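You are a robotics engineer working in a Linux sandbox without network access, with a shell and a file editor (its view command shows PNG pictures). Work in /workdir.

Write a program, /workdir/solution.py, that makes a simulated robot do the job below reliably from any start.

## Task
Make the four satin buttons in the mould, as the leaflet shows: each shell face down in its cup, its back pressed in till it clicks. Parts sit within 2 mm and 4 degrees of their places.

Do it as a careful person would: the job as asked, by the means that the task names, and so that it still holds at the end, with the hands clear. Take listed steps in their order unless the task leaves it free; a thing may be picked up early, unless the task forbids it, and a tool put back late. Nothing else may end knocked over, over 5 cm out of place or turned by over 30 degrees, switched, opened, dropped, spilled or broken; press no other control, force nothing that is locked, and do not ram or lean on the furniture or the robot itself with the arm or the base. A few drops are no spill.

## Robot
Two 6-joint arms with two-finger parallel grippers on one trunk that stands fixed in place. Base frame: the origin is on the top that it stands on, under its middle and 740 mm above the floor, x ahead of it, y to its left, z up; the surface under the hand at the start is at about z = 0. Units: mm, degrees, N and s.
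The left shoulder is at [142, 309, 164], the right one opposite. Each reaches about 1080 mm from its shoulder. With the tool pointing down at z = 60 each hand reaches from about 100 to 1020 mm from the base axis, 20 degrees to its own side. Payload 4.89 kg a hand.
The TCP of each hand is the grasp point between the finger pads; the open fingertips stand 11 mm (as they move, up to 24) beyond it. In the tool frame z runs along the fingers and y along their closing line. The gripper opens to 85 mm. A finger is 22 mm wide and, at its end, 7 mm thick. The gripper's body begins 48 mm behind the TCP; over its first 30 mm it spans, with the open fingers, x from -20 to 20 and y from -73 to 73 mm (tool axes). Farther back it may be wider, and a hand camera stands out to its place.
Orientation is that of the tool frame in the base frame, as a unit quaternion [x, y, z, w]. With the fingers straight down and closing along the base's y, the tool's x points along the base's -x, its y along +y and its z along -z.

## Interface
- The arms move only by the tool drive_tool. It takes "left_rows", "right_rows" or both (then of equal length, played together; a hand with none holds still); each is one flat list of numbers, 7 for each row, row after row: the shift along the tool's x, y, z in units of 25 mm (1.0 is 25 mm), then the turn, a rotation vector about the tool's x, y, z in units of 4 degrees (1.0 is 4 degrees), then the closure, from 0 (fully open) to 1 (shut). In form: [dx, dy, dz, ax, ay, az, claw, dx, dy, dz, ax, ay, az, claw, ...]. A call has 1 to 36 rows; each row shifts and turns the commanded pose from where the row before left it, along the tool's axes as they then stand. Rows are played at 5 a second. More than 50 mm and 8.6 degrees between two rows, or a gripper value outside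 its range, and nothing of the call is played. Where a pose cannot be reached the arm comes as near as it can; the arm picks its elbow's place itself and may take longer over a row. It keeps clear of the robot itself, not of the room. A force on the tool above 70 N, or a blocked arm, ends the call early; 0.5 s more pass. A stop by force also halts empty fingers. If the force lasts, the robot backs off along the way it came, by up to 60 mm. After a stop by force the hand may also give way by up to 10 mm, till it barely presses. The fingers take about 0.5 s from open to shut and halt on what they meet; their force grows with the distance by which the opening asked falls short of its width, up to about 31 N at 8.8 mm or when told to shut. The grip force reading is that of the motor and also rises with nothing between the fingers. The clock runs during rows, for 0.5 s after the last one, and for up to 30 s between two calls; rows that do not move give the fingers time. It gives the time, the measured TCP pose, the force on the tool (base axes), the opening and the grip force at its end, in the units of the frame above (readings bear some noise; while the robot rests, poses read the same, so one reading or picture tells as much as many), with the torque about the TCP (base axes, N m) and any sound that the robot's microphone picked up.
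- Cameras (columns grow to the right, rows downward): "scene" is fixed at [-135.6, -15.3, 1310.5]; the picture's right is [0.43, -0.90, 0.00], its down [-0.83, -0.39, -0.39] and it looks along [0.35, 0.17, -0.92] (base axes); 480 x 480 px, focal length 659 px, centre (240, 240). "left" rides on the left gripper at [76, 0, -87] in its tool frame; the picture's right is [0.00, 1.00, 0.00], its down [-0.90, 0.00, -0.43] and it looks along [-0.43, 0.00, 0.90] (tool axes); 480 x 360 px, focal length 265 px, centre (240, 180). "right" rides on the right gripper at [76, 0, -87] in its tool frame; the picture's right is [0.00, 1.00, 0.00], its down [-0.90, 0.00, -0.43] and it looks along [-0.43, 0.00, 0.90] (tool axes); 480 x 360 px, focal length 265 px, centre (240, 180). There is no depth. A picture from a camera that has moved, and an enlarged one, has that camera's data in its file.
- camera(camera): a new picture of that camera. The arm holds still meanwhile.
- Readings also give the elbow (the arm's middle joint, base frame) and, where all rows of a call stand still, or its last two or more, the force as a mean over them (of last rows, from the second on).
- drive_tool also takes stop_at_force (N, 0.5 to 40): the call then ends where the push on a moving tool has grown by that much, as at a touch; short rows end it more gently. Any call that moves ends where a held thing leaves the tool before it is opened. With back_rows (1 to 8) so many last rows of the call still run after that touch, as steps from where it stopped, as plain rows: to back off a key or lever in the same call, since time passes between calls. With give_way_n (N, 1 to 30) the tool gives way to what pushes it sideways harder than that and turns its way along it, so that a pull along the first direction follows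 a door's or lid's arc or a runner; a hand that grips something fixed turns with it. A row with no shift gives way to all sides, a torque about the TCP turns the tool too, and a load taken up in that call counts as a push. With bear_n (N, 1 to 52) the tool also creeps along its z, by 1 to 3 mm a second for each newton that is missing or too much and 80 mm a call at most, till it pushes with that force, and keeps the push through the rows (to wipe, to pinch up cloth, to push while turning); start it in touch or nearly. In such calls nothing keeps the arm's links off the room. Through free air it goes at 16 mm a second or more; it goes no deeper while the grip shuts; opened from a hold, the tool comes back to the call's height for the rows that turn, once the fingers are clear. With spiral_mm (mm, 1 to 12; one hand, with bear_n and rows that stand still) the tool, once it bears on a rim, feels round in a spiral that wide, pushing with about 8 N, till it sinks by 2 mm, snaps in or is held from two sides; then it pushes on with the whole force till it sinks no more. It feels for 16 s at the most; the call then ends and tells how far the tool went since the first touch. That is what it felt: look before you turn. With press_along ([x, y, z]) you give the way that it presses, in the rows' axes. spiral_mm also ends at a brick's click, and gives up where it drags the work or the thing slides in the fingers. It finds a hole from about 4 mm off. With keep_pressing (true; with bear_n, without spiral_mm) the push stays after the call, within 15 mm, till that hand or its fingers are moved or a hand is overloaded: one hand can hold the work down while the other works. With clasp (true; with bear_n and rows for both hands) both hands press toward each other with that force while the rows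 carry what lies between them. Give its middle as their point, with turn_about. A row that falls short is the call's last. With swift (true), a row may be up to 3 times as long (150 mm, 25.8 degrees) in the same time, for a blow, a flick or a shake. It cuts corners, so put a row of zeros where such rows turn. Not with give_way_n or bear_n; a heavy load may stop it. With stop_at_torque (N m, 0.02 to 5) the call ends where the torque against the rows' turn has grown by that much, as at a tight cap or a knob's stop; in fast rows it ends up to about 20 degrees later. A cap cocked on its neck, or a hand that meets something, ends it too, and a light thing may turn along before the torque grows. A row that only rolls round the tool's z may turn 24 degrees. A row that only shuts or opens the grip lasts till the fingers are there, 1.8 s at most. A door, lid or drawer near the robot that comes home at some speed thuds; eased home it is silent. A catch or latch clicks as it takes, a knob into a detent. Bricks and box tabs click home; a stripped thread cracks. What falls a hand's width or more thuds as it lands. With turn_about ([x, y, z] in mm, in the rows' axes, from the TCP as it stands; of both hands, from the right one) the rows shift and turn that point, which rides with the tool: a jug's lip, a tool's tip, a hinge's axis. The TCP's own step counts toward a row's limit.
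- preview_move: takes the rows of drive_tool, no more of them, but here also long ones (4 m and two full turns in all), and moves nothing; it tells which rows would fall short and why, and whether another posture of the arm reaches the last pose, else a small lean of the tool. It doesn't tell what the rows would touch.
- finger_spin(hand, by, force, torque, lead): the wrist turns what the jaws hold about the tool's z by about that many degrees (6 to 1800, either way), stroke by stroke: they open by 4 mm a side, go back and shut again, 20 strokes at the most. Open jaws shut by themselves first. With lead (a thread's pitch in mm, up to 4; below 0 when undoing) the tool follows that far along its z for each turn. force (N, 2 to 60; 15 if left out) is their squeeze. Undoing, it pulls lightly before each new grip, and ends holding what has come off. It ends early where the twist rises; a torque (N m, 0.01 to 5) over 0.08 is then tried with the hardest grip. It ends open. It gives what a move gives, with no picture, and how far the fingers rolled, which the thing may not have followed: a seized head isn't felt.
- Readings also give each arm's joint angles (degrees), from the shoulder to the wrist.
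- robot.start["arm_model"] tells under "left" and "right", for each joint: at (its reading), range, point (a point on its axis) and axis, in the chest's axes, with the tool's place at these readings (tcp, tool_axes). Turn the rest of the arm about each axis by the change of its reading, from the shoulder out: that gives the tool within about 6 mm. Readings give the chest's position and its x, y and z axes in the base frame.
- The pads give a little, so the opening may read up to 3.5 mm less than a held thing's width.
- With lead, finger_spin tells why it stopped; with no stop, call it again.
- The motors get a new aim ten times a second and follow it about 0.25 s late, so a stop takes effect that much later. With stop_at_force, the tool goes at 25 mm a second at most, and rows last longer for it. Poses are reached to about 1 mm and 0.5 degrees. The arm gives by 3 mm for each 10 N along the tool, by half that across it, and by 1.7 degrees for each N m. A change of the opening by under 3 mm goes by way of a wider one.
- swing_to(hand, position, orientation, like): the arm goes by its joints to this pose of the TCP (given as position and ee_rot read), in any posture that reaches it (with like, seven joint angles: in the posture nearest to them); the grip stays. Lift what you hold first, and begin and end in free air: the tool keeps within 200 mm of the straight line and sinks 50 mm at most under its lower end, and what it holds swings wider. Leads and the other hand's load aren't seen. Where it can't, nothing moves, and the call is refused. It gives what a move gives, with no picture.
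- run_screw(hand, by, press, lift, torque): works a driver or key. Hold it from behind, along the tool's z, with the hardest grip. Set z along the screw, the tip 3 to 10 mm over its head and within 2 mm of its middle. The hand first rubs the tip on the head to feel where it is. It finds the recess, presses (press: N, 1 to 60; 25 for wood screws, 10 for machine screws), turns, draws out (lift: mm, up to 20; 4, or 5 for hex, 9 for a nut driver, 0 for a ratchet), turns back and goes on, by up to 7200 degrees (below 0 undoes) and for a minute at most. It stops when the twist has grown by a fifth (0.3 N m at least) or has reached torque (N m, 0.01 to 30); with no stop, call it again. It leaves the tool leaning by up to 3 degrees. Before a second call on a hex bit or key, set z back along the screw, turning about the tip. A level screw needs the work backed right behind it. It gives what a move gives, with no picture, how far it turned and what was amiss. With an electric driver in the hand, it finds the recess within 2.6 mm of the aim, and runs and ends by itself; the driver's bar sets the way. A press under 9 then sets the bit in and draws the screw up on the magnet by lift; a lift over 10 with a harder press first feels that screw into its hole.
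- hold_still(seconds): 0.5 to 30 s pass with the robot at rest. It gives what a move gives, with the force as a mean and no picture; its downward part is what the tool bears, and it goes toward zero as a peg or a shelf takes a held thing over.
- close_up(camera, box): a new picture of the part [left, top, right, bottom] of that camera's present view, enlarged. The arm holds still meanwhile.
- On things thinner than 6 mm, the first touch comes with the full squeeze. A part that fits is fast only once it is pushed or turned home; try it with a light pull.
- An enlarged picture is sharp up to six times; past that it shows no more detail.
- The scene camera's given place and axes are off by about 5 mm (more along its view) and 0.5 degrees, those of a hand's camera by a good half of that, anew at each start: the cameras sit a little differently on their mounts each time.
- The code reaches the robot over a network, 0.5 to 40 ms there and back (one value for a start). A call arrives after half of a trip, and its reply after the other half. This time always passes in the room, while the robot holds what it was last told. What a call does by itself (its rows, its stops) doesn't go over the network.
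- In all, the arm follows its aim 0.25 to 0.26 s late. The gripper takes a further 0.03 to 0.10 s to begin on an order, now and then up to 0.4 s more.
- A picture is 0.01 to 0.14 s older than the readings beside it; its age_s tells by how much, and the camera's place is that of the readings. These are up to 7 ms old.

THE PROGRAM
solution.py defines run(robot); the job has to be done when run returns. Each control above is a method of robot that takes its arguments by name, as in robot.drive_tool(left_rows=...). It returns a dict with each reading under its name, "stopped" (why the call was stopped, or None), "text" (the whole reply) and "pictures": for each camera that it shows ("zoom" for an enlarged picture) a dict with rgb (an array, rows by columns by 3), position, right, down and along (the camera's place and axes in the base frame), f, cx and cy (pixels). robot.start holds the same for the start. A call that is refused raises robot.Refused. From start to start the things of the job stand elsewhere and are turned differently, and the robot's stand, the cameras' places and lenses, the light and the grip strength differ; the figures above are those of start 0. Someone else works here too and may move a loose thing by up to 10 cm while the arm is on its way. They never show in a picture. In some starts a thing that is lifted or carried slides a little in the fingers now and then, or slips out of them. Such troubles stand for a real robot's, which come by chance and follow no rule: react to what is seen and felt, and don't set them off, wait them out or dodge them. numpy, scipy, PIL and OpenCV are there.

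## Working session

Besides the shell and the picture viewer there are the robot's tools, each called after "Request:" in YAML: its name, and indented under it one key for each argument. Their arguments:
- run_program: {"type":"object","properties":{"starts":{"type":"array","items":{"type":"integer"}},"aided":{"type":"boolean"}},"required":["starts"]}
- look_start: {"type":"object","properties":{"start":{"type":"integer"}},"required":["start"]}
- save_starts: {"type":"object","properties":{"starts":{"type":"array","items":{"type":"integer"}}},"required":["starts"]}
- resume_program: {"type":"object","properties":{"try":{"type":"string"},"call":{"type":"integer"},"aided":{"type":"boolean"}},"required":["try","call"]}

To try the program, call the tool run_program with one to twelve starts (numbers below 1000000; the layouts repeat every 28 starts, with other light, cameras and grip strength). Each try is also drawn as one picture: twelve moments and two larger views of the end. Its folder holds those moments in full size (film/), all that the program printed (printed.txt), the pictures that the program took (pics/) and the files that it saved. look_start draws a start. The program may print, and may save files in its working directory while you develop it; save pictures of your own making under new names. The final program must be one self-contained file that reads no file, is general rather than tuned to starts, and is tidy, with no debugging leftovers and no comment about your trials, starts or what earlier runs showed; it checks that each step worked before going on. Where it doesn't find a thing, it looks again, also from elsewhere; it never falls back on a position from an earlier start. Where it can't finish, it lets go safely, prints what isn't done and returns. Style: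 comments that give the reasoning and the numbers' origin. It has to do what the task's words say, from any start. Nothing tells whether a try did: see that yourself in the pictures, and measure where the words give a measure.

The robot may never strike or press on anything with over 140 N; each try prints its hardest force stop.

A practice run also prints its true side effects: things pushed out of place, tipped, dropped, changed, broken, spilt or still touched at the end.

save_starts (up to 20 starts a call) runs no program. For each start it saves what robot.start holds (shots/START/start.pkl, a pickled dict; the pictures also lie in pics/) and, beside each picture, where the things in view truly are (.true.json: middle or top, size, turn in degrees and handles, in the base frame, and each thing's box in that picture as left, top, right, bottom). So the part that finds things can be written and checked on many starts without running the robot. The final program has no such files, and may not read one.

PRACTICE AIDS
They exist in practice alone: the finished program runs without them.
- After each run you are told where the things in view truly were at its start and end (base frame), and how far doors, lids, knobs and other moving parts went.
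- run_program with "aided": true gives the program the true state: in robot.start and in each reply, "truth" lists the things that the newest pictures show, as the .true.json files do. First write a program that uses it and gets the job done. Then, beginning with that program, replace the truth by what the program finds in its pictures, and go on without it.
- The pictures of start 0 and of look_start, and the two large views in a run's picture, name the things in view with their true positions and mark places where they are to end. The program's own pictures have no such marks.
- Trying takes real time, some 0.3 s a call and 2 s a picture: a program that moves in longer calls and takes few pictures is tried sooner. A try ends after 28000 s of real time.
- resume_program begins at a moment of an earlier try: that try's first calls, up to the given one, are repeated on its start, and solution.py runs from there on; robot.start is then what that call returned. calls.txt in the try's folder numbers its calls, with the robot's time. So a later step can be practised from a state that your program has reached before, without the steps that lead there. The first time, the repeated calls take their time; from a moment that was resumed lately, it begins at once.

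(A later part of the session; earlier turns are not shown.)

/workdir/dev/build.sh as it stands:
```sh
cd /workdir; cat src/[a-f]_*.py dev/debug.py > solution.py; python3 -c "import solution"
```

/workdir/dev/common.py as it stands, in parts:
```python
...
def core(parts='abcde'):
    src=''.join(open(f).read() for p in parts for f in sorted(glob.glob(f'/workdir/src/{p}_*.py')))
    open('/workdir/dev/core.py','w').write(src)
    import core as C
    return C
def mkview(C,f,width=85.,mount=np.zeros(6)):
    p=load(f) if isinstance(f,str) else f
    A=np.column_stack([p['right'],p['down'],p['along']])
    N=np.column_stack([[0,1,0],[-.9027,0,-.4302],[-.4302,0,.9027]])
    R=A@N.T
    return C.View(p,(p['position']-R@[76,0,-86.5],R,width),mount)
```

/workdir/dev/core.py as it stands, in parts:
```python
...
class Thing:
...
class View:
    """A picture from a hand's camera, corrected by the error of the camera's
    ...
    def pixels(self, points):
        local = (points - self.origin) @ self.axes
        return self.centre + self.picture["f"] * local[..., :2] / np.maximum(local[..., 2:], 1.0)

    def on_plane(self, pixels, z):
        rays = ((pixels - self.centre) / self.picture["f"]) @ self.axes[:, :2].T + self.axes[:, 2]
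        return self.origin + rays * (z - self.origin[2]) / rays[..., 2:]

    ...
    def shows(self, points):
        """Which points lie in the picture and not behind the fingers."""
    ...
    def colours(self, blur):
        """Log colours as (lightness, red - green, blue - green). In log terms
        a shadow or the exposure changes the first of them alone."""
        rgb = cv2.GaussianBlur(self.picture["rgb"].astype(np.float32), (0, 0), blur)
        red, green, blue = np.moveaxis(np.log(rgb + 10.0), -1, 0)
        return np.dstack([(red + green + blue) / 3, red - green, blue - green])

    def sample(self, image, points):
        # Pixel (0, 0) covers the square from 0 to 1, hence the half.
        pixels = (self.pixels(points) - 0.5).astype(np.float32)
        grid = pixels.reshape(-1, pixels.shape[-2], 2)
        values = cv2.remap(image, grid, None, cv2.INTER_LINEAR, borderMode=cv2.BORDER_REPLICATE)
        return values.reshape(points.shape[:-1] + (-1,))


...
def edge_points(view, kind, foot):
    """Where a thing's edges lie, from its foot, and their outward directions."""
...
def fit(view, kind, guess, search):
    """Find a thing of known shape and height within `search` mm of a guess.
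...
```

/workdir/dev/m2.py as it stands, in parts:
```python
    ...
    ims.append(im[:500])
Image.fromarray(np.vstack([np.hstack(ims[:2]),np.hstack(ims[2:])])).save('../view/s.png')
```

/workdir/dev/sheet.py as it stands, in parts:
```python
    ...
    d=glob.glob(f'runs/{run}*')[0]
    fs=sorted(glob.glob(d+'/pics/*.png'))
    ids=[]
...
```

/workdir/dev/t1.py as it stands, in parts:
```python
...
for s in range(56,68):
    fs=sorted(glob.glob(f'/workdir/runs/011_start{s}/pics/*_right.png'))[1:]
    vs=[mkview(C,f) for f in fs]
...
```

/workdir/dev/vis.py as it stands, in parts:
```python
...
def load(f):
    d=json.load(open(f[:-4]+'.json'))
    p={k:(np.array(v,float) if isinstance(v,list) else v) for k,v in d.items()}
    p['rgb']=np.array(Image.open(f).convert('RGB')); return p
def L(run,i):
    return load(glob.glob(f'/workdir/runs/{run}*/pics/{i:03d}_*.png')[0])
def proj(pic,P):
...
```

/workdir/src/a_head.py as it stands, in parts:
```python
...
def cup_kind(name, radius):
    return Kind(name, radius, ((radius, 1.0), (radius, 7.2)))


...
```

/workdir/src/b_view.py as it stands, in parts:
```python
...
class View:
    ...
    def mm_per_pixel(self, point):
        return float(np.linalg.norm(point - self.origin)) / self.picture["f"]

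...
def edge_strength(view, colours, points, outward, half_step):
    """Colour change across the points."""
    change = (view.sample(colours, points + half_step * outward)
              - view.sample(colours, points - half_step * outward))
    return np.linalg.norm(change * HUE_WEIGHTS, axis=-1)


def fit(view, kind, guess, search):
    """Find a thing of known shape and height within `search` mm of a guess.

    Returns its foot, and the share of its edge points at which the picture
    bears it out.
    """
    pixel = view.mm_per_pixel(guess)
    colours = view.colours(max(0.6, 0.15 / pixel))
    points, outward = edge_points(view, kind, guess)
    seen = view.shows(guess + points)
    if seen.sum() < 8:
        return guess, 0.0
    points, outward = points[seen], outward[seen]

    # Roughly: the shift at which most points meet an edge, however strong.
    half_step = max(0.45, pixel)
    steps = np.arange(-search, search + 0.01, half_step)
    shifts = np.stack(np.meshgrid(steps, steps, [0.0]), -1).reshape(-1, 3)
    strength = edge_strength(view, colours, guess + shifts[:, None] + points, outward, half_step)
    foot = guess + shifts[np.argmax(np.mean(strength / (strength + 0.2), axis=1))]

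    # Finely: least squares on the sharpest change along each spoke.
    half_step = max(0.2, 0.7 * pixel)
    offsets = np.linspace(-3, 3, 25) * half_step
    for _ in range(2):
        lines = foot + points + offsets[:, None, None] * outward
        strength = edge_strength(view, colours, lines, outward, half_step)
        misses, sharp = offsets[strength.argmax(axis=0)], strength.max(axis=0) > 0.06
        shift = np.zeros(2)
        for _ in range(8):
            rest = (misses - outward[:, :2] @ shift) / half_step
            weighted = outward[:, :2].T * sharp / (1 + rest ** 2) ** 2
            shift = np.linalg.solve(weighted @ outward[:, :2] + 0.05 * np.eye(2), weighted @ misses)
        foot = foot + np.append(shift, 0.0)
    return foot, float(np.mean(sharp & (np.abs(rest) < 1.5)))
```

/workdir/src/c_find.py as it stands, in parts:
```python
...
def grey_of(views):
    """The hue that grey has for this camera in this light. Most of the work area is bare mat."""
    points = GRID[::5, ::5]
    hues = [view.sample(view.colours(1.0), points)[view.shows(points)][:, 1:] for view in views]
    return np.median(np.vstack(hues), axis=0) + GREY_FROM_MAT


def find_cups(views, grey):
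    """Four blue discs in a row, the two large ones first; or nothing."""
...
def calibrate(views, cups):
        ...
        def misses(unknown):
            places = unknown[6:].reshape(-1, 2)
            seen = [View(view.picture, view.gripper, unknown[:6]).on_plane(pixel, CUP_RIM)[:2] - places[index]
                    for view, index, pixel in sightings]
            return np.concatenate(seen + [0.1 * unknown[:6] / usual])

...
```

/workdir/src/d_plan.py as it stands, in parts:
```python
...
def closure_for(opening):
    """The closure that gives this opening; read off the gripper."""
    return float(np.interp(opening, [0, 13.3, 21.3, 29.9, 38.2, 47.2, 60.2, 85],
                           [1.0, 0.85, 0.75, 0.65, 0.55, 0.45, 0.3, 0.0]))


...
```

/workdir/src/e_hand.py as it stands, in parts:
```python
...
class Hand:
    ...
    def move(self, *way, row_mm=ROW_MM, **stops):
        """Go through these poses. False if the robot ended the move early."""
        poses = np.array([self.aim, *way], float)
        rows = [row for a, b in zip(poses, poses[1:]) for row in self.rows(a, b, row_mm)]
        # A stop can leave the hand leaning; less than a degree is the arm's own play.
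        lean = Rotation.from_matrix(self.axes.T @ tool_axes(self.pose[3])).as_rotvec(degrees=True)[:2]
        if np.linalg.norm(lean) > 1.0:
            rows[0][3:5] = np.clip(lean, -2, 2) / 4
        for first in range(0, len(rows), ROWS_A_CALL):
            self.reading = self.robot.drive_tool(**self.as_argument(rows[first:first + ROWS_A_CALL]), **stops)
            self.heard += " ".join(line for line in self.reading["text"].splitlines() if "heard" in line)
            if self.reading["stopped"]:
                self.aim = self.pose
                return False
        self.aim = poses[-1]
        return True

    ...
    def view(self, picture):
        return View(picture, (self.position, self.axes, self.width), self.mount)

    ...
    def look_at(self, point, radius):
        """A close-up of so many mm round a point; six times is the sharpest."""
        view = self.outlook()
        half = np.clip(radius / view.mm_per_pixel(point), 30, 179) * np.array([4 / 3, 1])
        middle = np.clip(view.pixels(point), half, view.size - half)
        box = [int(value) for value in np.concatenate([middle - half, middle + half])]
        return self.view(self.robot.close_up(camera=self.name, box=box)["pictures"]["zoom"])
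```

```bash
cd /workdir/dev; cat > t2.py <<'E'
from common import *
from PIL import Image
C=core('abcde'); C.dbg=print
fs=sorted(glob.glob('/workdir/runs/013_start68/pics/*_right.png'))[1:]
vs=[mkview(C,f) for f in fs]
cups=C.find_cups(vs[:3],C.grey_of(vs[:3]))
print([c.foot.round(1) for c in cups])
mount=np.array([ 1.83,2.37,2.71,0.08,-0.42,0.31])
ims=[]
for f in fs[3:]:
    v=mkview(C,f,mount=mount)
    im=cv2.resize(v.picture['rgb'],None,fx=3,fy=3,interpolation=cv2.INTER_CUBIC)
    us=[]
    for c in cups:
        foot,share=C.fit(v,c.kind,c.foot,8); print(foot.round(2),round(share,2),end=' | ')
        pts,_=C.edge_points(v,c.kind,foot)
        for u,w in v.pixels(foot+pts): cv2.circle(im,(int(u*48-8),int(w*48-8)),12,(255,0,0),-1,cv2.LINE_AA,4); us.append((u,w))
    print()
    w=int(np.mean(us,0)[1]*3); ims.append(im[w-150:w+150])
Image.fromarray(np.vstack(ims)).save('../view/s.png')
E
python3 t2.py
```

```text
[array([307.6, 149.3,  16. ]), array([308.,  87.,  16.]), array([308.1,  30.3,  16. ]), array([308.5, -23.3,  16. ])]
[310.12 156.    16.  ] 0.71 | [309.92  93.48  16.  ] 1.0 | [309.78  36.08  16.  ] 1.0 | [309.34 -17.61  16.  ] 1.0 | 
[309.84 156.56  16.  ] 0.53 | [309.6   93.59  16.  ] 0.49 | [309.56  36.93  16.  ] 0.46 | [308.51 -15.89  16.  ] 0.6 | 
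[310.51 156.07  16.  ] 0.69 | [310.1   93.26  16.  ] 1.0 | [309.67  36.11  16.  ] 1.0 | [309.22 -17.73  16.  ] 0.9 | 
[310.2  156.44  16.  ] 0.47 | [310.42  95.    16.  ] 0.5 | [310.14  38.28  16.  ] 0.58 | [308.52 -15.54  16.  ] 0.51 | 
```

View /workdir/view/s.png

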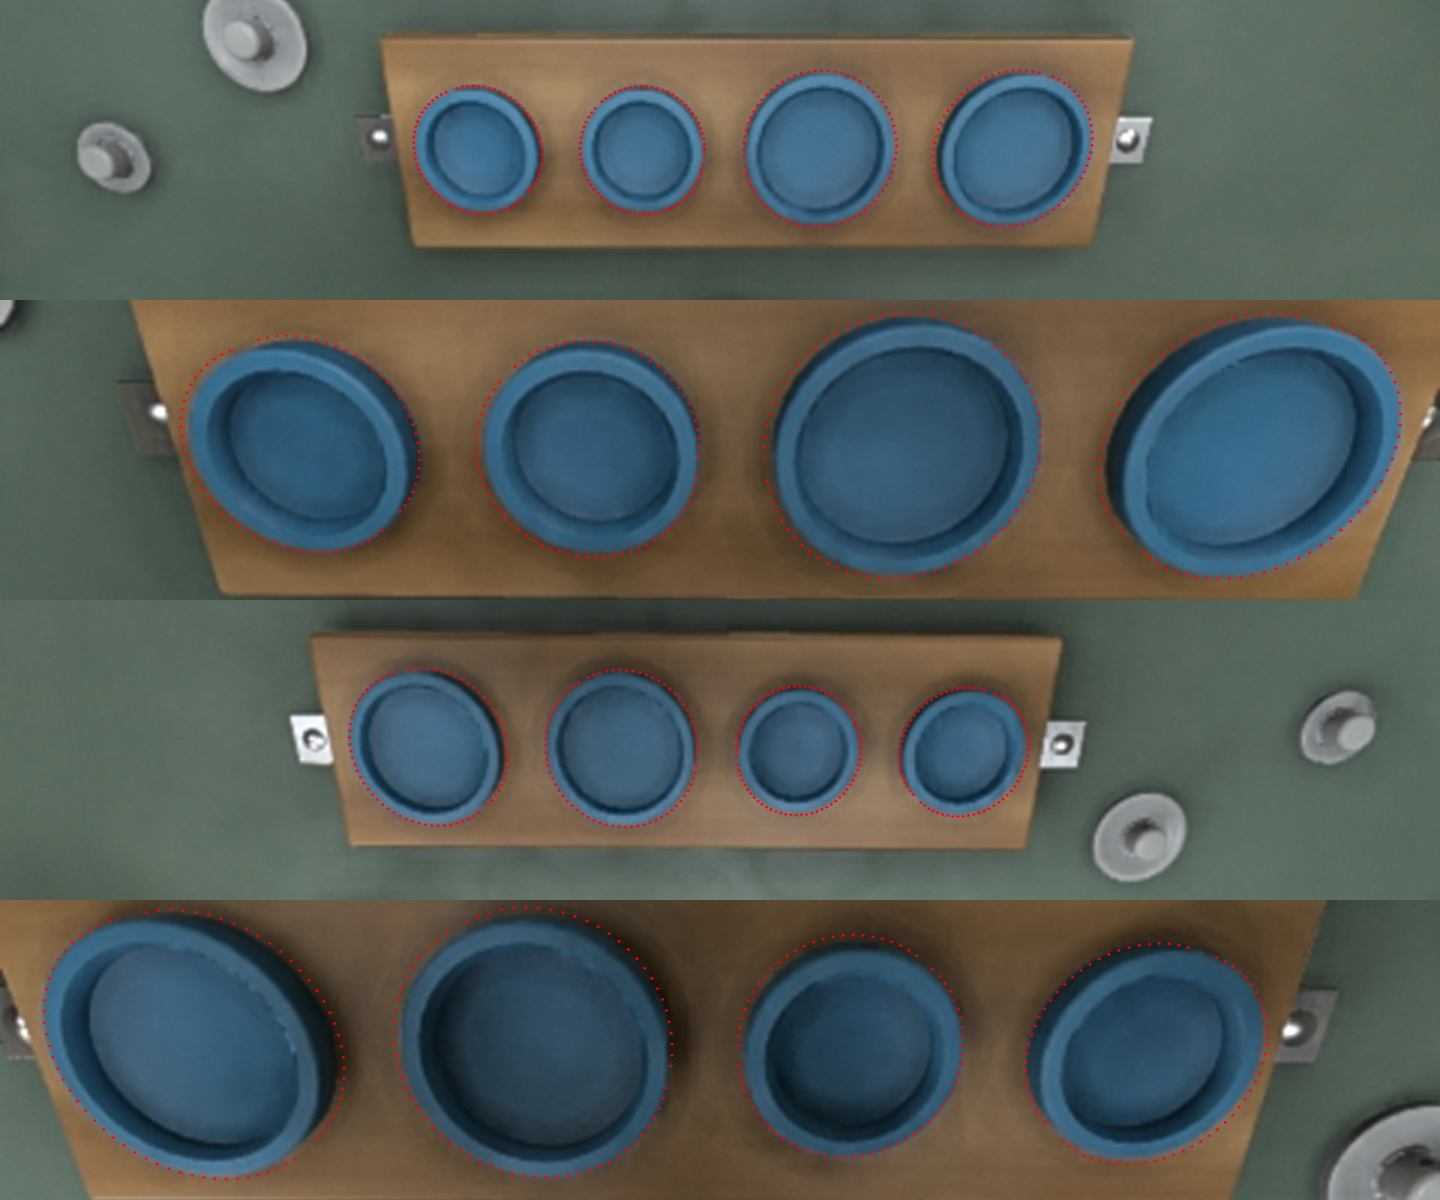

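```bash
cd /workdir/dev; cat > t3.py <<'E'
from common import *
from scipy import optimize
C=core('abcde'); C.dbg=print
def edges(v,c,r):
    # blue/wood boundary pixels along spokes
    col=v.colours(0.6); b=(col[...,2]-col[...,1])
    rs=np.linspace(r-5,r+8,80)
    P=c+4*C.UP+rs[:,None,None]*C.SPOKES
    val=v.sample(b,P)[...,0]
    out=[]
    for k in range(72):
        if not v.shows(P[:,k]).all(): continue
        x=val[:,k]; hi=np.percentile(x,85); lo=np.percentile(x,10)
        if hi-lo<0.5: continue
        t=(hi+lo)/2; i=np.where((x[:-1]>t)&(x[1:]<=t))[0]
        if len(i)==0: continue
        i=i[-1] if x[-1]<t else i[0]; f=(x[i]-t)/(x[i]-x[i+1])
        out.append(v.pixels(P[i,k]*(1-f)+P[i+1,k]*f))
    return np.array(out)
def bundle(vs,cups):
    data=[]
    for v in vs:
        for i,c in enumerate(cups):
            foot,sh=C.fit(v,c.kind,c.foot,9)
            e=edges(v,foot,c.kind.radius)
            if len(e)>30: data.append((v,i,e))
    def res(x):
        out=[]
        for v,i,e in data:
            w=C.View(v.picture,v.gripper,x[:6]); c=x[6+2*i:8+2*i]; R=x[14+i//2]
            d=[np.linalg.norm(w.on_plane(e,z)[:,:2]-c,axis=1)-r for z,r in ((x[16],R),(20,R),(x[17],R))]
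            out.append(np.min(d,0))
        return np.concatenate(out+[x[:6]/[3,3,3,.3,.3,.3]*.3,[(x[16]-16.5)*30]])
    x0=np.r_[np.zeros(6),np.ravel([c.foot[:2] for c in cups]),24,19.5,16.5,23]
    r=optimize.least_squares(res,x0,loss='soft_l1',f_scale=.2)
    x=r.x; P=x[6:14].reshape(4,2)
    print(len(data),'rms',np.std(r.fun).round(2),'mount',x[:6].round(2),'R',x[14:].round(2),'gaps',np.linalg.norm(np.diff(P,axis=0),axis=1).round(2),P.round(1).tolist())
fs=sorted(glob.glob('/workdir/runs/013_start68/pics/*_right.png'))[1:]
vs=[mkview(C,f) for f in fs]
cups=C.find_cups(vs[:3],C.grey_of(vs[:3]))
bundle(vs[3:],cups); bundle(vs,cups)
cups=[C.Thing(k,np.array([310.5,y,16])) for k,y in zip([C.LARGE_CUP]*2+[C.SMALL_CUP]*2,[160.4,96.3,38.3,-15.7])]
vs=[mkview(C,f) for f in sorted(glob.glob('/workdir/runs/008_start6/pics/*_right.png'))[1:]]
bundle(vs,cups)
for s in range(56,68):
    vs=[mkview(C,f) for f in sorted(glob.glob(f'/workdir/runs/011_start{s}/pics/*_right.png'))[1:]]
    bundle(vs,C.find_cups(vs,C.grey_of(vs)))
E
python3 t3.py
```

```text
16 rms 1.41 mount [ 36.34  14.68   7.95  -0.25 -19.87  41.52] R [24.3  19.79 16.5  21.97] gaps [63.7  57.69 53.75] [[378.6, 127.0], [332.8, 82.7], [291.4, 42.6], [252.7, 5.3]]
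24 rms 0.73 mount [ 2.55  1.36 -1.59 -0.35 -0.51 -0.26] R [24.75 20.18 16.5  21.78] gaps [64.53 58.58 54.78] [[309.2, 159.7], [309.5, 95.2], [309.8, 36.6], [310.0, -18.1]]
16 rms 0.17 mount [ 0.42  1.35  1.95 -0.19 -0.11 -0.23] R [24.48 19.99 16.5  21.63] gaps [64.14 58.04 54.07] [[310.6, 160.6], [310.6, 96.4], [310.6, 38.4], [310.5, -15.7]]
9 rms 0.38 mount [ 0.33  0.57 -2.07 -0.2   0.15 -0.01] R [24.56 20.08 16.5  20.54] gaps [64.24 58.28 54.2 ] [[310.2, 217.6], [310.3, 153.4], [310.3, 95.1], [310.1, 40.9]]
9 rms 0.24 mount [-0.55  0.9   0.28 -0.43  0.57  0.61] R [24.54 20.03 16.5  20.52] gaps [64.05 58.07 53.87] [[305.9, 214.2], [306.0, 150.2], [306.2, 92.1], [306.2, 38.3]]
8 rms 0.25 mount [ 0.01 -1.15  6.02  0.23  0.69  0.17] R [24.43 19.94 16.5  17.6 ] gaps [63.79 57.93 54.  ] [[306.7, 159.2], [307.0, 95.4], [307.3, 37.5], [307.5, -16.5]]
8 rms 0.23 mount [-0.07  0.58 -6.98 -0.34  0.21 -0.01] R [25.03 20.35 16.5  17.83] gaps [64.59 58.57 54.49] [[304.2, 165.2], [304.3, 100.6], [304.5, 42.0], [304.6, -12.5]]
8 rms 0.21 mount [-0.   -0.76  1.29 -0.16  0.42  0.17] R [24.54 20.01 16.5  17.73] gaps [63.83 57.9  54.11] [[307.2, 162.8], [307.3, 99.0], [307.4, 41.1], [307.4, -13.0]]
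8 rms 0.21 mount [-0.02  0.6  -5.01  0.28  0.64  0.28] R [24.59 20.09 16.5  20.32] gaps [63.84 58.08 54.14] [[302.2, 162.3], [302.2, 98.4], [302.2, 40.3], [302.2, -13.8]]
8 rms 0.22 mount [-0.08 -1.16  1.61 -0.09  0.44  0.18] R [24.61 20.06 16.5  17.62] gaps [64.   57.93 54.07] [[305.8, 158.2], [305.9, 94.2], [306.0, 36.3], [306.1, -17.8]]
9 rms 0.42 mount [-1.39  0.54  2.38 -0.33  0.53 -0.06] R [24.75 20.2  16.5  19.03] gaps [64.53 58.54 54.49] [[303.2, 212.4], [303.4, 147.9], [303.6, 89.4], [303.7, 34.9]]
9 rms 0.3 mount [-0.24  0.73  5.26 -0.09  0.06  0.29] R [24.52 20.08 16.5  18.47] gaps [63.95 58.11 54.26] [[301.2, 261.6], [301.4, 197.6], [301.6, 139.5], [301.6, 85.2]]
8 rms 0.21 mount [-0.11 -0.02 -0.53 -0.34  0.55  0.01] R [24.63 20.07 16.5  20.36] gaps [64.02 58.14 54.13] [[301.8, 164.4], [301.8, 100.3], [302.0, 42.2], [302.1, -11.9]]
9 rms 0.26 mount [-0.27 -1.07  4.7  -0.22  0.31  0.31] R [24.5  20.03 16.5  20.05] gaps [63.86 58.04 54.03] [[304.8, 212.0], [304.9, 148.1], [305.1, 90.1], [305.0, 36.0]]
8 rms 0.25 mount [-0.02 -1.31  4.29  0.17  0.83  0.28] R [24.45 19.96 16.5  17.64] gaps [63.71 57.76 53.84] [[306.0, 158.5], [306.1, 94.8], [306.2, 37.0], [306.3, -16.8]]
```

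```bash
cd /workdir/dev; python3 - <<'E'
s=open('t3.py').read()
s=s[:s.index("cups=[C.Thing")].replace("bundle(vs[3:],cups); bundle(vs,cups)","""print([c.foot for c in cups])
for v in vs:
    print([c.foot.round(1)[:2].tolist() for c in C.find_cups([v],C.grey_of([v]))])
for c,y in zip(cups,[158,94,36,-18]): c.foot[:2]=[310,y]
bundle(vs[3:],cups); bundle(vs,cups)""")
exec(s)
E
```

```text
[array([307.55855856, 149.32882883,  16.        ]), array([307.97315436,  86.95302013,  16.        ]), array([308.08843537,  30.28571429,  16.        ]), array([308.4527027 , -23.31756757,  16.        ])]
[[307.6, 149.3], [308.0, 87.0], [308.2, 30.2], [308.6, -23.4]]
[]
[]
[[307.0, 157.1], [307.1, 93.4], [307.2, 35.6], [307.1, -18.4]]
[[306.7, 158.0], [307.1, 94.3], [306.9, 36.4], [306.7, -16.8]]
[[312.5, 157.5], [312.6, 94.1], [312.7, 36.4], [312.8, -17.6]]
[[312.2, 159.3], [312.0, 96.0], [312.1, 38.2], [312.2, -15.7]]
16 rms 1.4 mount [ 36.18  14.52   7.77  -0.25 -19.73  41.24] R [24.31 19.8  16.5  22.  ] gaps [63.76 57.71 53.77] [[378.3, 127.4], [332.7, 82.8], [291.5, 42.5], [253.0, 4.9]]
24 rms 0.72 mount [ 2.54  1.34 -1.56 -0.35 -0.51 -0.26] R [24.74 20.17 16.5  21.8 ] gaps [64.54 58.57 54.75] [[309.2, 159.7], [309.5, 95.2], [309.8, 36.6], [310.0, -18.1]]
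```

```bash
cd /workdir/dev; cat ../runs/013_start68/moves.txt | cut -c1-150 | tail -20; python3 - <<'E'
from common import *
C=core('abcde')
for f in sorted(glob.glob('/workdir/runs/013_start68/pics/*_right.png'))[1:]:
    v=mkview(C,f); print(f[-14:],v.gripper[0].round(2),C.Rotation.from_matrix(v.gripper[1]@np.diag([-1,1,-1])).as_euler('xyz',degrees=True).round(2),v.picture.get('age_s'))
E
cat ../runs/013_start68/pics/025_right.json 2>/dev/null| head -30; ls ../runs/013_start68/pics
```

```text
6 drive_tool 6 [290.8, -133.6, 342.0] [-1.2, 0.0, 1.1] 85.2 0.0 12.3 []
7 camera 0 None None None None None ['taken']
8 preview_move 1 None None None None None ['every row is in reach']
9 drive_tool 6 [291.1, 112.1, 340.2] [-0.6, 1.3, -0.6] 85.2 0.0 14.1 []
10 camera 0 None None None None None ['taken']
11 preview_move 1 None None None None None ['every row is in reach']
12 drive_tool 6 [289.9, 347.9, 340.0] [0.3, -0.7, -0.6] 85.2 0.0 16.0 []
13 camera 0 None None None None None ['taken']
14 preview_move 2 None None None None None ['every row is in reach']
15 drive_tool 12 [332.8, 62.0, 198.9] [-0.3, 0.6, -0.2] 85.2 0.1 19.5 []
16 camera 0 None None None None None ['taken']
17 preview_move 1 None None None None None ['every row is in reach']
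18 drive_tool 3 [332.7, 61.2, 73.7] [0.9, 0.4, 0.2] 85.2 0.1 20.7 []
19 camera 0 None None None None None ['taken']
20 preview_move 4 None None None None None ['every row is in reach']
21 drive_tool 23 [283.0, 63.0, 200.4] [-0.7, -0.3, -0.4] 85.2 0.0 25.9 []
22 camera 0 None None None None None ['taken']
23 preview_move 1 None None None None None ['every row is in reach']
24 drive_tool 3 [282.5, 63.1, 74.8] [0.4, 0.0, 0.6] 85.2 0.1 27.1 []
25 camera 0 None None None None None ['taken']
/008_right.png [ 290.53 -134.73  340.6 ] [ 0.23 -0.38 89.95] 0.105
/012_right.png [290.81 111.06 339.01] [2.000e-02 2.900e-01 8.997e+01] 0.101
/015_right.png [289.33 346.8  338.92] [2.000e-02 6.000e-02 8.995e+01] 0.114
/019_right.png [332.13  61.05 198.13] [-0.05 -0.02  0.09] 0.103
/022_right.png [331.92  60.29  72.84] [-0.28  0.05  0.16] 0.107
/026_right.png [282.88  61.83 199.58] [ 6.0000e-02  2.5000e-01 -1.7956e+02] 0.114
/029_right.png [282.17  62.49  73.76] [ 1.6000e-01  1.8000e-01 -1.7971e+02] 0.118
000_left.json
000_left.png
000_right.json
000_right.png
000_scene.json
000_scene.png
008_right.json
008_right.png
012_right.json
012_right.png
015_right.json
015_right.png
019_right.json
019_right.png
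022_right.json
022_right.png
026_right.json
026_right.png
029_right.json
029_right.png
```

```bash
cd /workdir/dev; python3 - <<'E'
from common import *
from scipy.spatial.transform import Rotation as Rot
N=np.column_stack([[0,1,0],[-.9027,0,-.4302],[-.4302,0,.9027]])
for s in list(range(0,14))+[28,34]:
    d=pickle.load(open(f'/workdir/shots/{s}/start.pkl','rb'))
    o=[]
    for h in ('left','right'):
        p=d['pictures'][h]; R=Rot.from_quat(d[h+'_ee_rot']).as_matrix()
        A=np.column_stack([p['right'],p['down'],p['along']])
        o+=[((np.array(p['position'])-d[h+'_position'])@R).round(2),Rot.from_matrix(R.T@A@N.T).as_rotvec(degrees=True).round(2)]
    print(s,*o)
print(d['pictures']['right']['position'],d['pictures']['right']['along'],d['right_ee_rot'])
E
cat ../runs/013_start68/pics/029_right.json
```

```text
0 [ 76.4  -0.2 -85.1] [ 0.03 -0.   -0.03] [ 76.2    0.95 -85.9 ] [0.02 0.   0.05]
1 [ 76.8  -0.6 -85.5] [-0.02  0.    0.01] [ 75.8   0.5 -85.9] [-0.03  0.    0.01]
2 [ 76.6   0.4 -85.6] [ 0.06  0.01 -0.03] [ 75.9  -0.1 -86.1] [ 0.05  0.01 -0.05]
3 [ 76.1  -0.2 -85.3] [-0.04  0.02 -0.01] [ 76.7   0.6 -86. ] [-0.06  0.04  0.02]
4 [ 76.1  -0.4 -85.4] [-0.06  0.03  0.  ] [ 76.8   0.4 -85.9] [-0.06  0.01 -0.  ]
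5 [ 76.4   0.2 -85.4] [ 0.02 -0.03 -0.01] [ 75.63  -0.3  -86.05] [ 0.01  0.03 -0.04]
6 [ 76.6  -0.4 -85.4] [-0.01 -0.02  0.01] [ 75.63   0.3  -86.05] [-0.01  0.07  0.02]
7 [ 75.5  -0.4 -85.2] [-0.04  0.06  0.07] [ 77.2   0.1 -85.7] [-0.08  0.03  0.07]
8 [ 76.2   0.5 -84.9] [-0.03 -0.09 -0.01] [ 76.2  -1.  -85.6] [-0.04 -0.09 -0.01]
9 [ 75.6  -0.1 -85.2] [ 0.   -0.02  0.03] [ 77.1  -0.1 -85.6] [ 0.01 -0.01  0.03]
10 [ 76.4   0.1 -85.5] [ 0.05  0.02 -0.  ] [ 76.5  -0.5 -86.2] [0.04 0.04 0.01]
11 [ 76.5  -0.4 -85.4] [ 0.06 -0.04  0.02] [ 76.4   0.8 -85.9] [ 0.04 -0.01  0.03]
12 [ 75.8  -0.1 -85.3] [-0.04  0.04  0.1 ] [ 76.7   0.2 -85.9] [-0.06  0.03  0.11]
13 [ 76.5   0.4 -85.6] [-0.04 -0.06  0.02] [ 76.   -0.5 -85.9] [-0.02 -0.04  0.04]
28 [ 76.1   0.4 -85.4] [-0.01 -0.05  0.03] [ 76.3  -0.9 -85.9] [-0.03 -0.04  0.02]
34 [ 76.5  -0.5 -84.9] [ 0.04 -0.08 -0.05] [ 76.    0.3 -85.4] [ 0.01 -0.09 -0.04]
[398.7   6.4 344.9] [ 4.316e-01  1.000e-04 -9.020e-01] [0.0, 1.0, 0.0, 0.0]
{"position": [357.9, 63.1, 160.5], "right": [0.005, -1.0, 0.0027], "down": [-0.9041, -0.0033, 0.4274], "along": [-0.4274, -0.0046, -0.9041], "f": 264.9, "cx": 240.0, "cy": 180.0, "age_s": 0.118}
```

```bash
cd /workdir; python3 - <<'E'
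e=open('/workdir/src/e_hand.py').read()
e=e.replace('''        # A stop can leave''','''        # The arm follows late and a picture is up to 0.14 s old: let it come to rest.
        rows += [[0.0] * 6 + [closure_for(self.opening)]] * 2
        # A stop can leave''')
open('/workdir/src/e_hand.py','w').write(e)
a=open('/workdir/src/a_head.py').read()
a=a.replace("((radius, 1.0), (radius, 7.2))","((radius, 0.5), (radius, 5.7))")
open('/workdir/src/a_head.py','w').write(a)
c=open('/workdir/src/c_find.py').read()
c=c.replace("0.1 * unknown[:6] / usual","0.2 * unknown[:6] / usual")
open('/workdir/src/c_find.py','w').write(c)
b=open('/workdir/src/b_view.py').read()
i=b.index('def fit(')
b=b[:i]+'''def fit(view, kind, guess, search):
    """Find a thing of known shape and height within `search` mm of a guess.

    Returns its foot, and the share of its edge points at which the picture
    bears it out.
    """
    pixel = view.mm_per_pixel(guess)
    colours = view.colours(max(0.6, 0.15 / pixel))
    points, outward = edge_points(view, kind, guess)
    seen = view.shows(guess + points)
    if seen.sum() < 8:
        return guess, 0.0
    points, outward = points[seen], outward[seen]

    # Roughly: the shift at which most points meet an edge, however strong.
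    half_step = max(0.45, pixel)
    steps = np.arange(-search, search + 0.01, half_step)
    shifts = np.stack(np.meshgrid(steps, steps, [0.0]), -1).reshape(-1, 3)
    strength = edge_strength(view, colours, guess + shifts[:, None] + points, outward, half_step)
    foot = guess + shifts[np.argmax(np.mean(strength / (strength + 0.2), axis=1))]

    # Finely: least squares on the sharpest change along each spoke. The thing may
    # look a little too large or small; that must not pull its middle to one side.
    half_step = max(0.2, 0.7 * pixel)
    offsets = np.linspace(-4, 4, 33) * half_step
    effects = np.column_stack([outward[:, :2], np.ones(len(outward))])
    for _ in range(2):
        lines = foot + points + offsets[:, None, None] * outward
        strength = edge_strength(view, colours, lines, outward, half_step)
        misses, sharp = offsets[strength.argmax(axis=0)], strength.max(axis=0) > 0.06
        change = np.zeros(3)
        for width in (4, 3, 2, 1.5, 1, 1, 1):
            rest = (misses - effects @ change) / half_step
            weighted = effects.T * sharp / (1 + (rest / width) ** 2) ** 2
            change = np.linalg.solve(weighted @ effects + np.diag([0.05, 0.05, 3.0]), weighted @ misses)
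        foot = foot + np.append(change[:2], 0.0)
    return foot, float(np.mean(sharp & (np.abs(rest) < 1.5)))


'''
open('/workdir/src/b_view.py','w').write(b)
E
sh dev/build.sh
```

```text
(no output)
```

Request:
run_program:
  starts: [68]
  aided: true

```text
start 68: the program ran to its end; ended at 283 s after 396 calls; force stops 0; side effects: none; picture: runs/014_start68/film.png
truly, at the start (base frame, mm): large satin button shell middle [225.0, 202.0, 6.0], turned -180.0 degrees; large satin button shell middle [168.0, 119.0, 6.0], turned 126.0 degrees; small satin button shell middle [329.0, 389.0, 6.0], turned 101.0 degrees; small satin button shell middle [386.0, 67.0, 6.0], turned -170.0 degrees; large button back middle [277.0, -90.0, 7.0], turned 109.0 degrees; large button back middle [75.0, 207.0, 7.0], turned -5.0 degrees; small button back middle [225.0, 117.0, 7.0], turned -159.0 degrees; small button back middle [316.0, -149.0, 7.0], turned 85.0 degrees; leaflet middle [535.0, 88.0, 133.0], turned -89.0 degrees; black ostrich plume middle [448.0, 622.0, 6.0], turned -178.0 degrees; white ostrich plume middle [378.0, 622.0, 6.0], turned 177.0 degrees; black ostrich plume middle [526.0, 622.0, 6.0], turned 179.0 degrees; gold cuff button middle [595.0, 585.0, 6.0], turned 90.0 degrees; leaflet middle [691.0, 880.0, 149.0], turned -90.0 degrees
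truly, at the end (base frame, mm): large satin button shell middle [310.0, 96.0, 24.0], turned -177.0 degrees; large satin button shell middle [310.0, 161.0, 24.0], turned 131.0 degrees; small satin button shell middle [310.0, -16.0, 24.0], turned 96.0 degrees; small satin button shell middle [310.0, 38.0, 24.0], turned -165.0 degrees; large button back middle [310.0, 97.0, 33.0], turned 108.0 degrees; large button back middle [75.0, 207.0, 7.0], turned -5.0 degrees; small button back middle [225.0, 117.0, 7.0], turned -159.0 degrees; small button back middle [310.0, 38.0, 32.0], turned 90.0 degrees; leaflet middle [535.0, 88.0, 133.0], turned -89.0 degrees; flap template middle [300.0, -245.0, 11.0], turned -178.0 degrees
```

```bash
cd /workdir; cat runs/014_start68/log.txt | cut -c1-200
```

```text
[13] leaflet Leaflet(front=array([436.,  80.]), heading=np.float64(1.0))
[25] calibrated 16 0.11 [ 1.19  1.54 -0.06 -0.23 -0.23 -0.1 ] [[309.4, 159.4], [309.6, 95.3], [309.8, 37.0], [309.8, -17.3]]
[29] spot [276. -92.] ('large back', array([275.7, -91.1,   0. ]))
[30] spot [166. 118.] ('large shell', array([166.3, 116.7,   0. ]))
[31] spot [224. 202.] ('large shell', array([223.6, 200.2,   0. ]))
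[32] spot [ 314. -150.] ('small back', array([ 315.1, -150.3,    0. ]))
[33] spot [224. 114.] None
[34] spot [384.  66.] ('small shell', array([384.6,  64.9,   0. ]))
[35] spot [328. 390.] ('small shell', array([327.1, 386.1,   0. ]))
[36] spot [310. -56.] None
[40] spot [224. 114.] ('small back', array([223.7, 115.6,   0. ]))
[41] spot [ 74. 206.] ('large back', array([ 73. , 206.1,   0. ]))
[42] pick large shell [166.3 116.7   0. ] right 140 room 18
[45]  seen ('large shell', array([167.6, 117.4,   0. ])) [('large shell', [168.0, 119.0, 6.0], 0)]
[47]  seen ('large shell', array([168.1, 117.8,   0. ])) [('large shell', [168.0, 119.0, 6.0], 0)]
[55]  hold [-0.31  0.85 27.5 ] 0.7 w 37.9 foot [167.2 117.6  -0. ] [('large shell', [168.0, 118.0, 6.0], 3)]
[56]  lifted 37.9 None
[60]  hold [-0.84  0.8  27.5 ] 0.74 w 37.9 foot [306.2 155.8  47.9] [('large shell', [307.0, 156.0, 55.0], 3)]
[62]  hold [-0.51  1.06 27.5 ] 0.77 w 37.9 foot [307.6 158.5  28.8] [('large shell', [308.0, 159.0, 35.0], 3)]
[66]  down [0.3 0.7 1.3]  0.3 stopped in row 8 (right hand): the force on the tool changed
[67]  hold [-0.67  1.2  27.5 ] 0.71 w 37.9 foot [309.5 160.1  19.3] [('large shell', [310.0, 161.0, 26.0], 3)]
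[70]  placed [0.39 0.14 0.  ] 0.85 [('large shell', [310.0, 161.0, 24.0], 3)]
[71] pick large shell [223.6 200.2   0. ] right 138 room 23
[74]  seen ('large shell', array([225.3, 200.9,   0. ])) [('large shell', [225.0, 202.0, 6.0], 0)]
[76]  seen ('large shell', array([225.4, 200.9,   0. ])) [('large shell', [225.0, 202.0, 6.0], 0)]
[82]  hold [-0.81  0.75 26.6 ] 0.84 w 37.6 foot [224.6 200.8  -0. ] [('large shell', [225.0, 202.0, 6.0], 1)]
[83]  lifted 37.6 None
[87]  hold [-0.78  0.77 26.6 ] 0.91 w 37.6 foot [310.3  93.1  48.4] [('large shell', [311.0, 94.0, 54.0], 1)]
[89]  hold [-0.71  0.65 26.6 ] 0.91 w 37.6 foot [308.2  94.2  29.3] [('large shell', [308.0, 95.0, 36.0], 1)]
[92]  down [-0.4  0.3  2.1]  0.7 stopped in row 6 (right hand): the force on the tool changed
[93]  hold [-1.03  0.89 26.6 ] 0.9 w 37.6 foot [308.8  95.5  20.1] [('large shell', [309.0, 96.0, 26.0], 1)]
[96]  placed [-0.37  0.09  0.  ] 0.74 [('large shell', [309.0, 96.0, 24.0], 3)]
[97] pick small shell [384.6  64.9   0. ] right 28 room 17
[100]  seen ('small shell', array([385.6,  65.5,   0. ])) [('small shell', [386.0, 67.0, 6.0], 0)]
[102]  seen ('small shell', array([385.2,  65.3,   0. ])) [('small shell', [386.0, 67.0, 6.0], 0)]
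[106]  hold [-0.32 -0.59 28.  ] 0.86 w 28.7 foot [386.1  65.4   0. ] [('small shell', [387.0, 66.0, 6.0], 4)]
[107]  lifted 28.7 None
[111]  hold [-0.21 -0.45 28.  ] 0.76 w 28.7 foot [311.   37.5  50.4] [('small shell', [312.0, 38.0, 56.0], 4)]
[113]  hold [ 0.17 -0.47 28.  ] 0.85 w 28.7 foot [311.6  38.1  31.4] [('small shell', [312.0, 39.0, 38.0], 4)]
[121]  down [-0.7 -0.4  1.6]  -0.1 stopped in row 7 (right hand): the force on the tool changed
[122]  hold [-0.2  -0.55 28.  ] 0.78 w 28.7 foot [309.5  36.7  19.6] [('small shell', [310.0, 38.0, 26.0], 4)]
[125]  placed [-0.65 -0.47  0.  ] 0.92 [('small shell', [310.0, 38.0, 24.0], 0)]
[126] pick small shell [327.1 386.1   0. ] right 33 room 80
[129]  seen ('small shell', array([328.7, 387.7,   0. ])) [('small shell', [329.0, 389.0, 6.0], 0)]
[131]  seen ('small shell', array([328.3, 387.5,   0. ])) [('small shell', [329.0, 389.0, 6.0], 0)]
[136]  hold [-0.83 -0.72 27.7 ] 0.83 w 29.4 foot [329.3 387.5   0. ] [('small shell', [330.0, 389.0, 6.0], 4)]
[137]  lifted 29.4 None
[141]  hold [-0.56 -1.07 27.7 ] 0.8 w 29.4 foot [310.1 -19.7  45.9] [('small shell', [311.0, -18.0, 52.0], 4)]
[143]  hold [-0.68 -0.47 27.7 ] 0.83 w 29.4 foot [311.8 -18.5  28.9] [('small shell', [313.0, -18.0, 35.0], 4)]
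[145]  down [-0.4  0.5  2.2]  0.5 stopped in row 8 (right hand): the force on the tool changed
[146]  hold [-0.62 -0.68 27.7 ] 0.8 w 29.4 foot [309.5 -17.   20.2] [('small shell', [310.0, -16.0, 26.0], 4)]
[149]  placed [-1.08  0.67  0.  ] 0.77 [('small shell', [310.0, -16.0, 24.0], 4)]
[150] pick large back [275.7 -91.1   0. ] right 67 room 13
[153]  seen None [('largen back', [277.0, -90.0, 7.0], 0)]
[158] spot [276. -92.] ('large back', array([276.1, -91.2,   0. ]))
[159] pick large back [ 73.  206.1   0. ] right 91 room 27
[162]  seen None [('largen back', [75.0, 207.0, 7.0], 0)]
[167] spot [308.  52.] None
[168] spot [310. 176.] None
[169] spot [308. -56.] None
[173] spot [ 74. 204.] None
[174] spot [372. 564.] None
[175] spot [ 82. 588.] None
[176] spot [308. 202.] None
[180] spot [374. 564.] None
[181] spot [248. 500.] None
[182] spot [374. 602.] None
[183] pick large back [276.1 -91.2   0. ] right 82 room 16
[186]  seen None [('largen back', [277.0, -90.0, 7.0], 0)]
[191] spot [276. -92.] ('large back', array([275.6, -91. ,   0. ]))
[192] spot [308.  52.] None
[193] spot [310. 178.] None
[194] spot [308. 112.] None
[195] spot [308. -56.] None
[199] spot [ 74. 204.] None
[200] spot [372. 566.] None
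[201] spot [524. 638.] None
[202] spot [ 72. 594.] None
[203] spot [308. 202.] None
[207] spot [374. 566.] None
[208] pick large back [275.6 -91.    0. ] right 82 room 16
[211]  seen None [('largen back', [277.0, -90.0, 7.0], 0)]
[216] spot [276. -92.] ('large back', array([275.9, -91.1,   0. ]))
[217] spot [310. 178.] None
[218] spot [310.  52.] None
[219] spot [308. 112.] None
[220] spot [308. -56.] None
[224] spot [ 74. 204.] None
[225] spot [372. 566.] None
[226] spot [ 78. 592.] None
[227] spot [526. 638.] None
[228] spot [308. 202.] None
[232] spot [374. 564.] None
[233] pick large back [275.9 -91.1   0. ] right 82 room 16
[236]  seen None [('largen back', [277.0, -90.0, 7.0], 0)]
[241] spot [276. -92.] ('large back', array([275.7, -91.4,   0. ]))
[242] spot [308.  52.] None
[243] spot [310. 176.] None
[244] spot [308. -56.] None
[245] spot [308. 112.] None
[249] spot [ 74. 206.] None
[250] spot [ 76. 596.] None
[251] spot [372. 566.] None
[252] spot [308. 202.] None
[253] spot [446. 638.] None
[257] spot [374. 564.] None
[258] pick large back [275.7 -91.4   0. ] right 82 room 16
[261]  seen None [('largen back', [277.0, -90.0, 7.0], 0)]
[266] spot [276. -92.] ('large back', array([275.7, -91.3,   0. ]))
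[267] spot [310.  52.] None
[268] spot [308. 112.] None
[269] spot [310. 178.] None
[270] spot [308. -56.] None
[274] spot [ 74. 204.] None
[275] spot [372. 564.] None
[276] spot [308. 202.] None
[280] spot [374. 564.] None
[281] spot [374. 602.] None
[282] pick large back [275.7 -91.3   0. ] right 82 room 16
[285]  seen None [('largen back', [277.0, -90.0, 7.0], 0)]
[290] spot [276. -92.] ('large back', array([275.8, -91.3,   0. ]))
[291] spot [310.  52.] None
[292] spot [310. 178.] None
[293] spot [308. 114.] None
[294] spot [308. -56.] None
[298] spot [ 74. 204.] None
[299] spot [372. 566.] None
[300] spot [ 78. 594.] None
[301] spot [308. 202.] None
[305] spot [374. 564.] None
[306] pick large back [275.8 -91.3   0. ] right 82 room 16
[309]  seen ('large back', array([276.5, -90.7,   0. ])) [('largen back', [277.0, -90.0, 7.0], 0)]
[311]  seen ('large back', array([276.7, -91.2,   0. ])) [('largen back', [277.0, -90.0, 7.0], 0)]
[315]  hold [-0.74  0.08 28.9 ] 0.88 w 12.1 foot [276.6 -91.    0. ] [('largen back', [277.0, -90.0, 7.0], 0)]
[316]  lifted 12.1 None
[320]  hold [-0.57  0.25 28.9 ] 1.0 w 12.1 foot [311.4  96.4  48.2] [('large shell', [309.0, 96.0, 24.0], 3), ('largen back', [312.0, 97.0, 55.0], 0)]
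[322]  hold [-0.59  0.04 28.9 ] 0.92 w 12.1 foot [311.3  96.5  38.3] [('large shell', [309.0, 96.0, 24.0], 3), ('largen back', [312.0, 98.0, 45.0], 0)]
[333]  down [-0.   0.4  1.1]  0.5 stopped in row 8 (right hand): the force on the tool changed
[334]  hold [-0.7  -0.14 28.9 ] 0.88 w 12.1 foot [309.8  95.8  26.1] [('large shell', [310.0, 97.0, 24.0], 0), ('largen back', [310.0, 97.0, 33.0], 0)]
[337]  placed [0.15 0.93 0.  ] 0.77 [('large shell', [310.0, 96.0, 24.0], 0), ('largen back', [310.0, 97.0, 33.0], 0)]
[338] pick small back [ 315.1 -150.3    0. ] right 85 room 67
[341]  seen ('small back', array([ 315.7, -150.3,    0. ])) [('smalln back', [316.0, -149.0, 7.0], 0)]
[343]  seen ('small back', array([ 315.8, -150.3,    0. ])) [('smalln back', [316.0, -149.0, 7.0], 0)]
[346]  hold [ 0.72 -0.22 29.3 ] 0.96 w 11.8 foot [ 316.1 -150.7    0. ] [('smalln back', [316.0, -149.0, 7.0], 0)]
[347]  lifted 11.8 None
[351]  hold [ 0.25  0.38 29.3 ] 0.89 w 11.8 foot [306.6  36.4  48.1] [('small shell', [310.0, 38.0, 24.0], 0), ('smalln back', [307.0, 38.0, 55.0], 0)]
[353]  hold [ 0.44  0.36 29.3 ] 0.96 w 11.8 foot [309.4  36.1  37.3] [('small shell', [310.0, 38.0, 24.0], 0), ('smalln back', [310.0, 38.0, 44.0], 0)]
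[357]  down [-0.3 -0.9  0.9] heard: snap -0.3 stopped in row 8 (right hand): the force on the tool changed
[358]  hold [-1.57  0.32 29.3 ] 0.85 w 11.8 foot [309.5  38.1  25.9] [('small shell', [310.0, 38.0, 24.0], 0), ('smalln back', [310.0, 38.0, 33.0], 0)]
[361]  placed [-0.17  1.58  0.  ] 0.79 [('small shell', [310.0, 38.0, 24.0], 0), ('smalln back', [310.0, 38.0, 32.0], 0)]
[362] pick small back [223.7 115.6   0. ] right 89 room 21
[365]  seen None [('smalln back', [225.0, 117.0, 7.0], 0)]
[370] spot [224. 114.] None
[371] spot [310. 116.] None
[372] spot [308.  52.] ('small back', array([309.9,  52.8,   0. ]))
[373] spot [310. 178.] None
[374] spot [308. -56.] None
[378] spot [224. 114.] ('small back', array([223.9, 115.6,   0. ]))
[379] spot [ 74. 204.] None
[380] spot [372. 566.] None
[381] spot [ 82. 584.] None
[382] spot [308. 202.] None
[383] spot [448. 638.] None
[387] spot [374. 566.] None
[387] TROUBLE a small back is out of reach [('large shell', [310.0, 161.0, 24.0], 3)]
[389] [('large shell', [310.0, 161.0, 24.0], 3)]
[389] TROUBLE a small back is out of reach [('large shell', [310.0, 161.0, 24.0], 3)]
[391] [('large shell', [310.0, 161.0, 24.0], 3)]
[391] TROUBLE a small back is out of reach [('large shell', [310.0, 161.0, 24.0], 3)]
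[393] [('large shell', [310.0, 161.0, 24.0], 3)]
```

```bash
cd /workdir/dev; ls ../runs/014_start68/pics/*.png | wc -l; grep -n "close_up\|camera" ../runs/014_start68/moves.txt | wc -l; head -5 ../runs/014_start68/calls.txt | cut -c1-200; cat >> common.py <<'E'
def shots(run):
    """call number (as in log.txt) -> picture file"""
    d=glob.glob(f'/workdir/runs/{run}*')[0]
    ns=[int(l.split()[0]) for l in open(d+'/moves.txt') if l.split()[1] in ('camera','close_up')]
    fs=[f for f in sorted(glob.glob(d+'/pics/*.png'),key=lambda f:int(os.path.basename(f).split('_')[0])) if not os.path.basename(f).startswith('000')]
    return dict(zip(ns,fs))
def overlay(C,v,kind,foot,s=1,text=''):
    im=cv2.resize(v.picture['rgb'],None,fx=s,fy=s,interpolation=cv2.INTER_CUBIC)
    if kind is not None:
        pts,_=C.edge_points(v,kind,foot); pts=pts[v.shows(foot+pts)]
        for u,w in v.pixels(foot+pts): cv2.circle(im,(int(u*16*s-8),int(w*16*s-8)),14,(255,0,0),-1,cv2.LINE_AA,4)
    cv2.putText(im,text,(3,14),0,0.5,(255,255,0),1,cv2.LINE_AA)
    return im
def tile(ims,cols=3,out='/workdir/view/s.png',scale=1):
    from PIL import Image
    ims=[cv2.resize(i,(int(480*scale),int(360*scale)),interpolation=cv2.INTER_AREA) for i in ims]
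    ims=ims+[np.zeros_like(ims[0])]*(-len(ims)%cols)
    Image.fromarray(np.vstack([np.hstack(ims[i:i+cols]) for i in range(0,len(ims),cols)])).save(out)
E
python3 - <<'E'
from common import *
C=core('abcde')
S=shots('014'); m=np.array([1.19,1.54,-0.06,-0.23,-0.23,-0.1])
ims=[]
for n,k,g,w in [(153,C.LARGE_BACK,(276.2,-91.1,0),26),(162,C.LARGE_BACK,(74,206,0),26),(365,C.SMALL_BACK,(224,115.6,0),26),(33,C.SMALL_BACK,(224,115.6,0),85),(173,C.LARGE_BACK,(74,205,0),85),(372,C.SMALL_BACK,(309,52,0),85)]:
    v=mkview(C,S[n],w,m); foot,sh=C.fit(v,k,np.array(g,float),6); ims.append(overlay(C,v,k,foot,1,f'{n} {sh:.2f}'))
tile(ims)
E
```

```text
174
171
1 1.4 s drive_tool
2 2.7 s drive_tool
3 8.6 s drive_tool
4 11.4 s drive_tool
5 11.4 s preview_move
```

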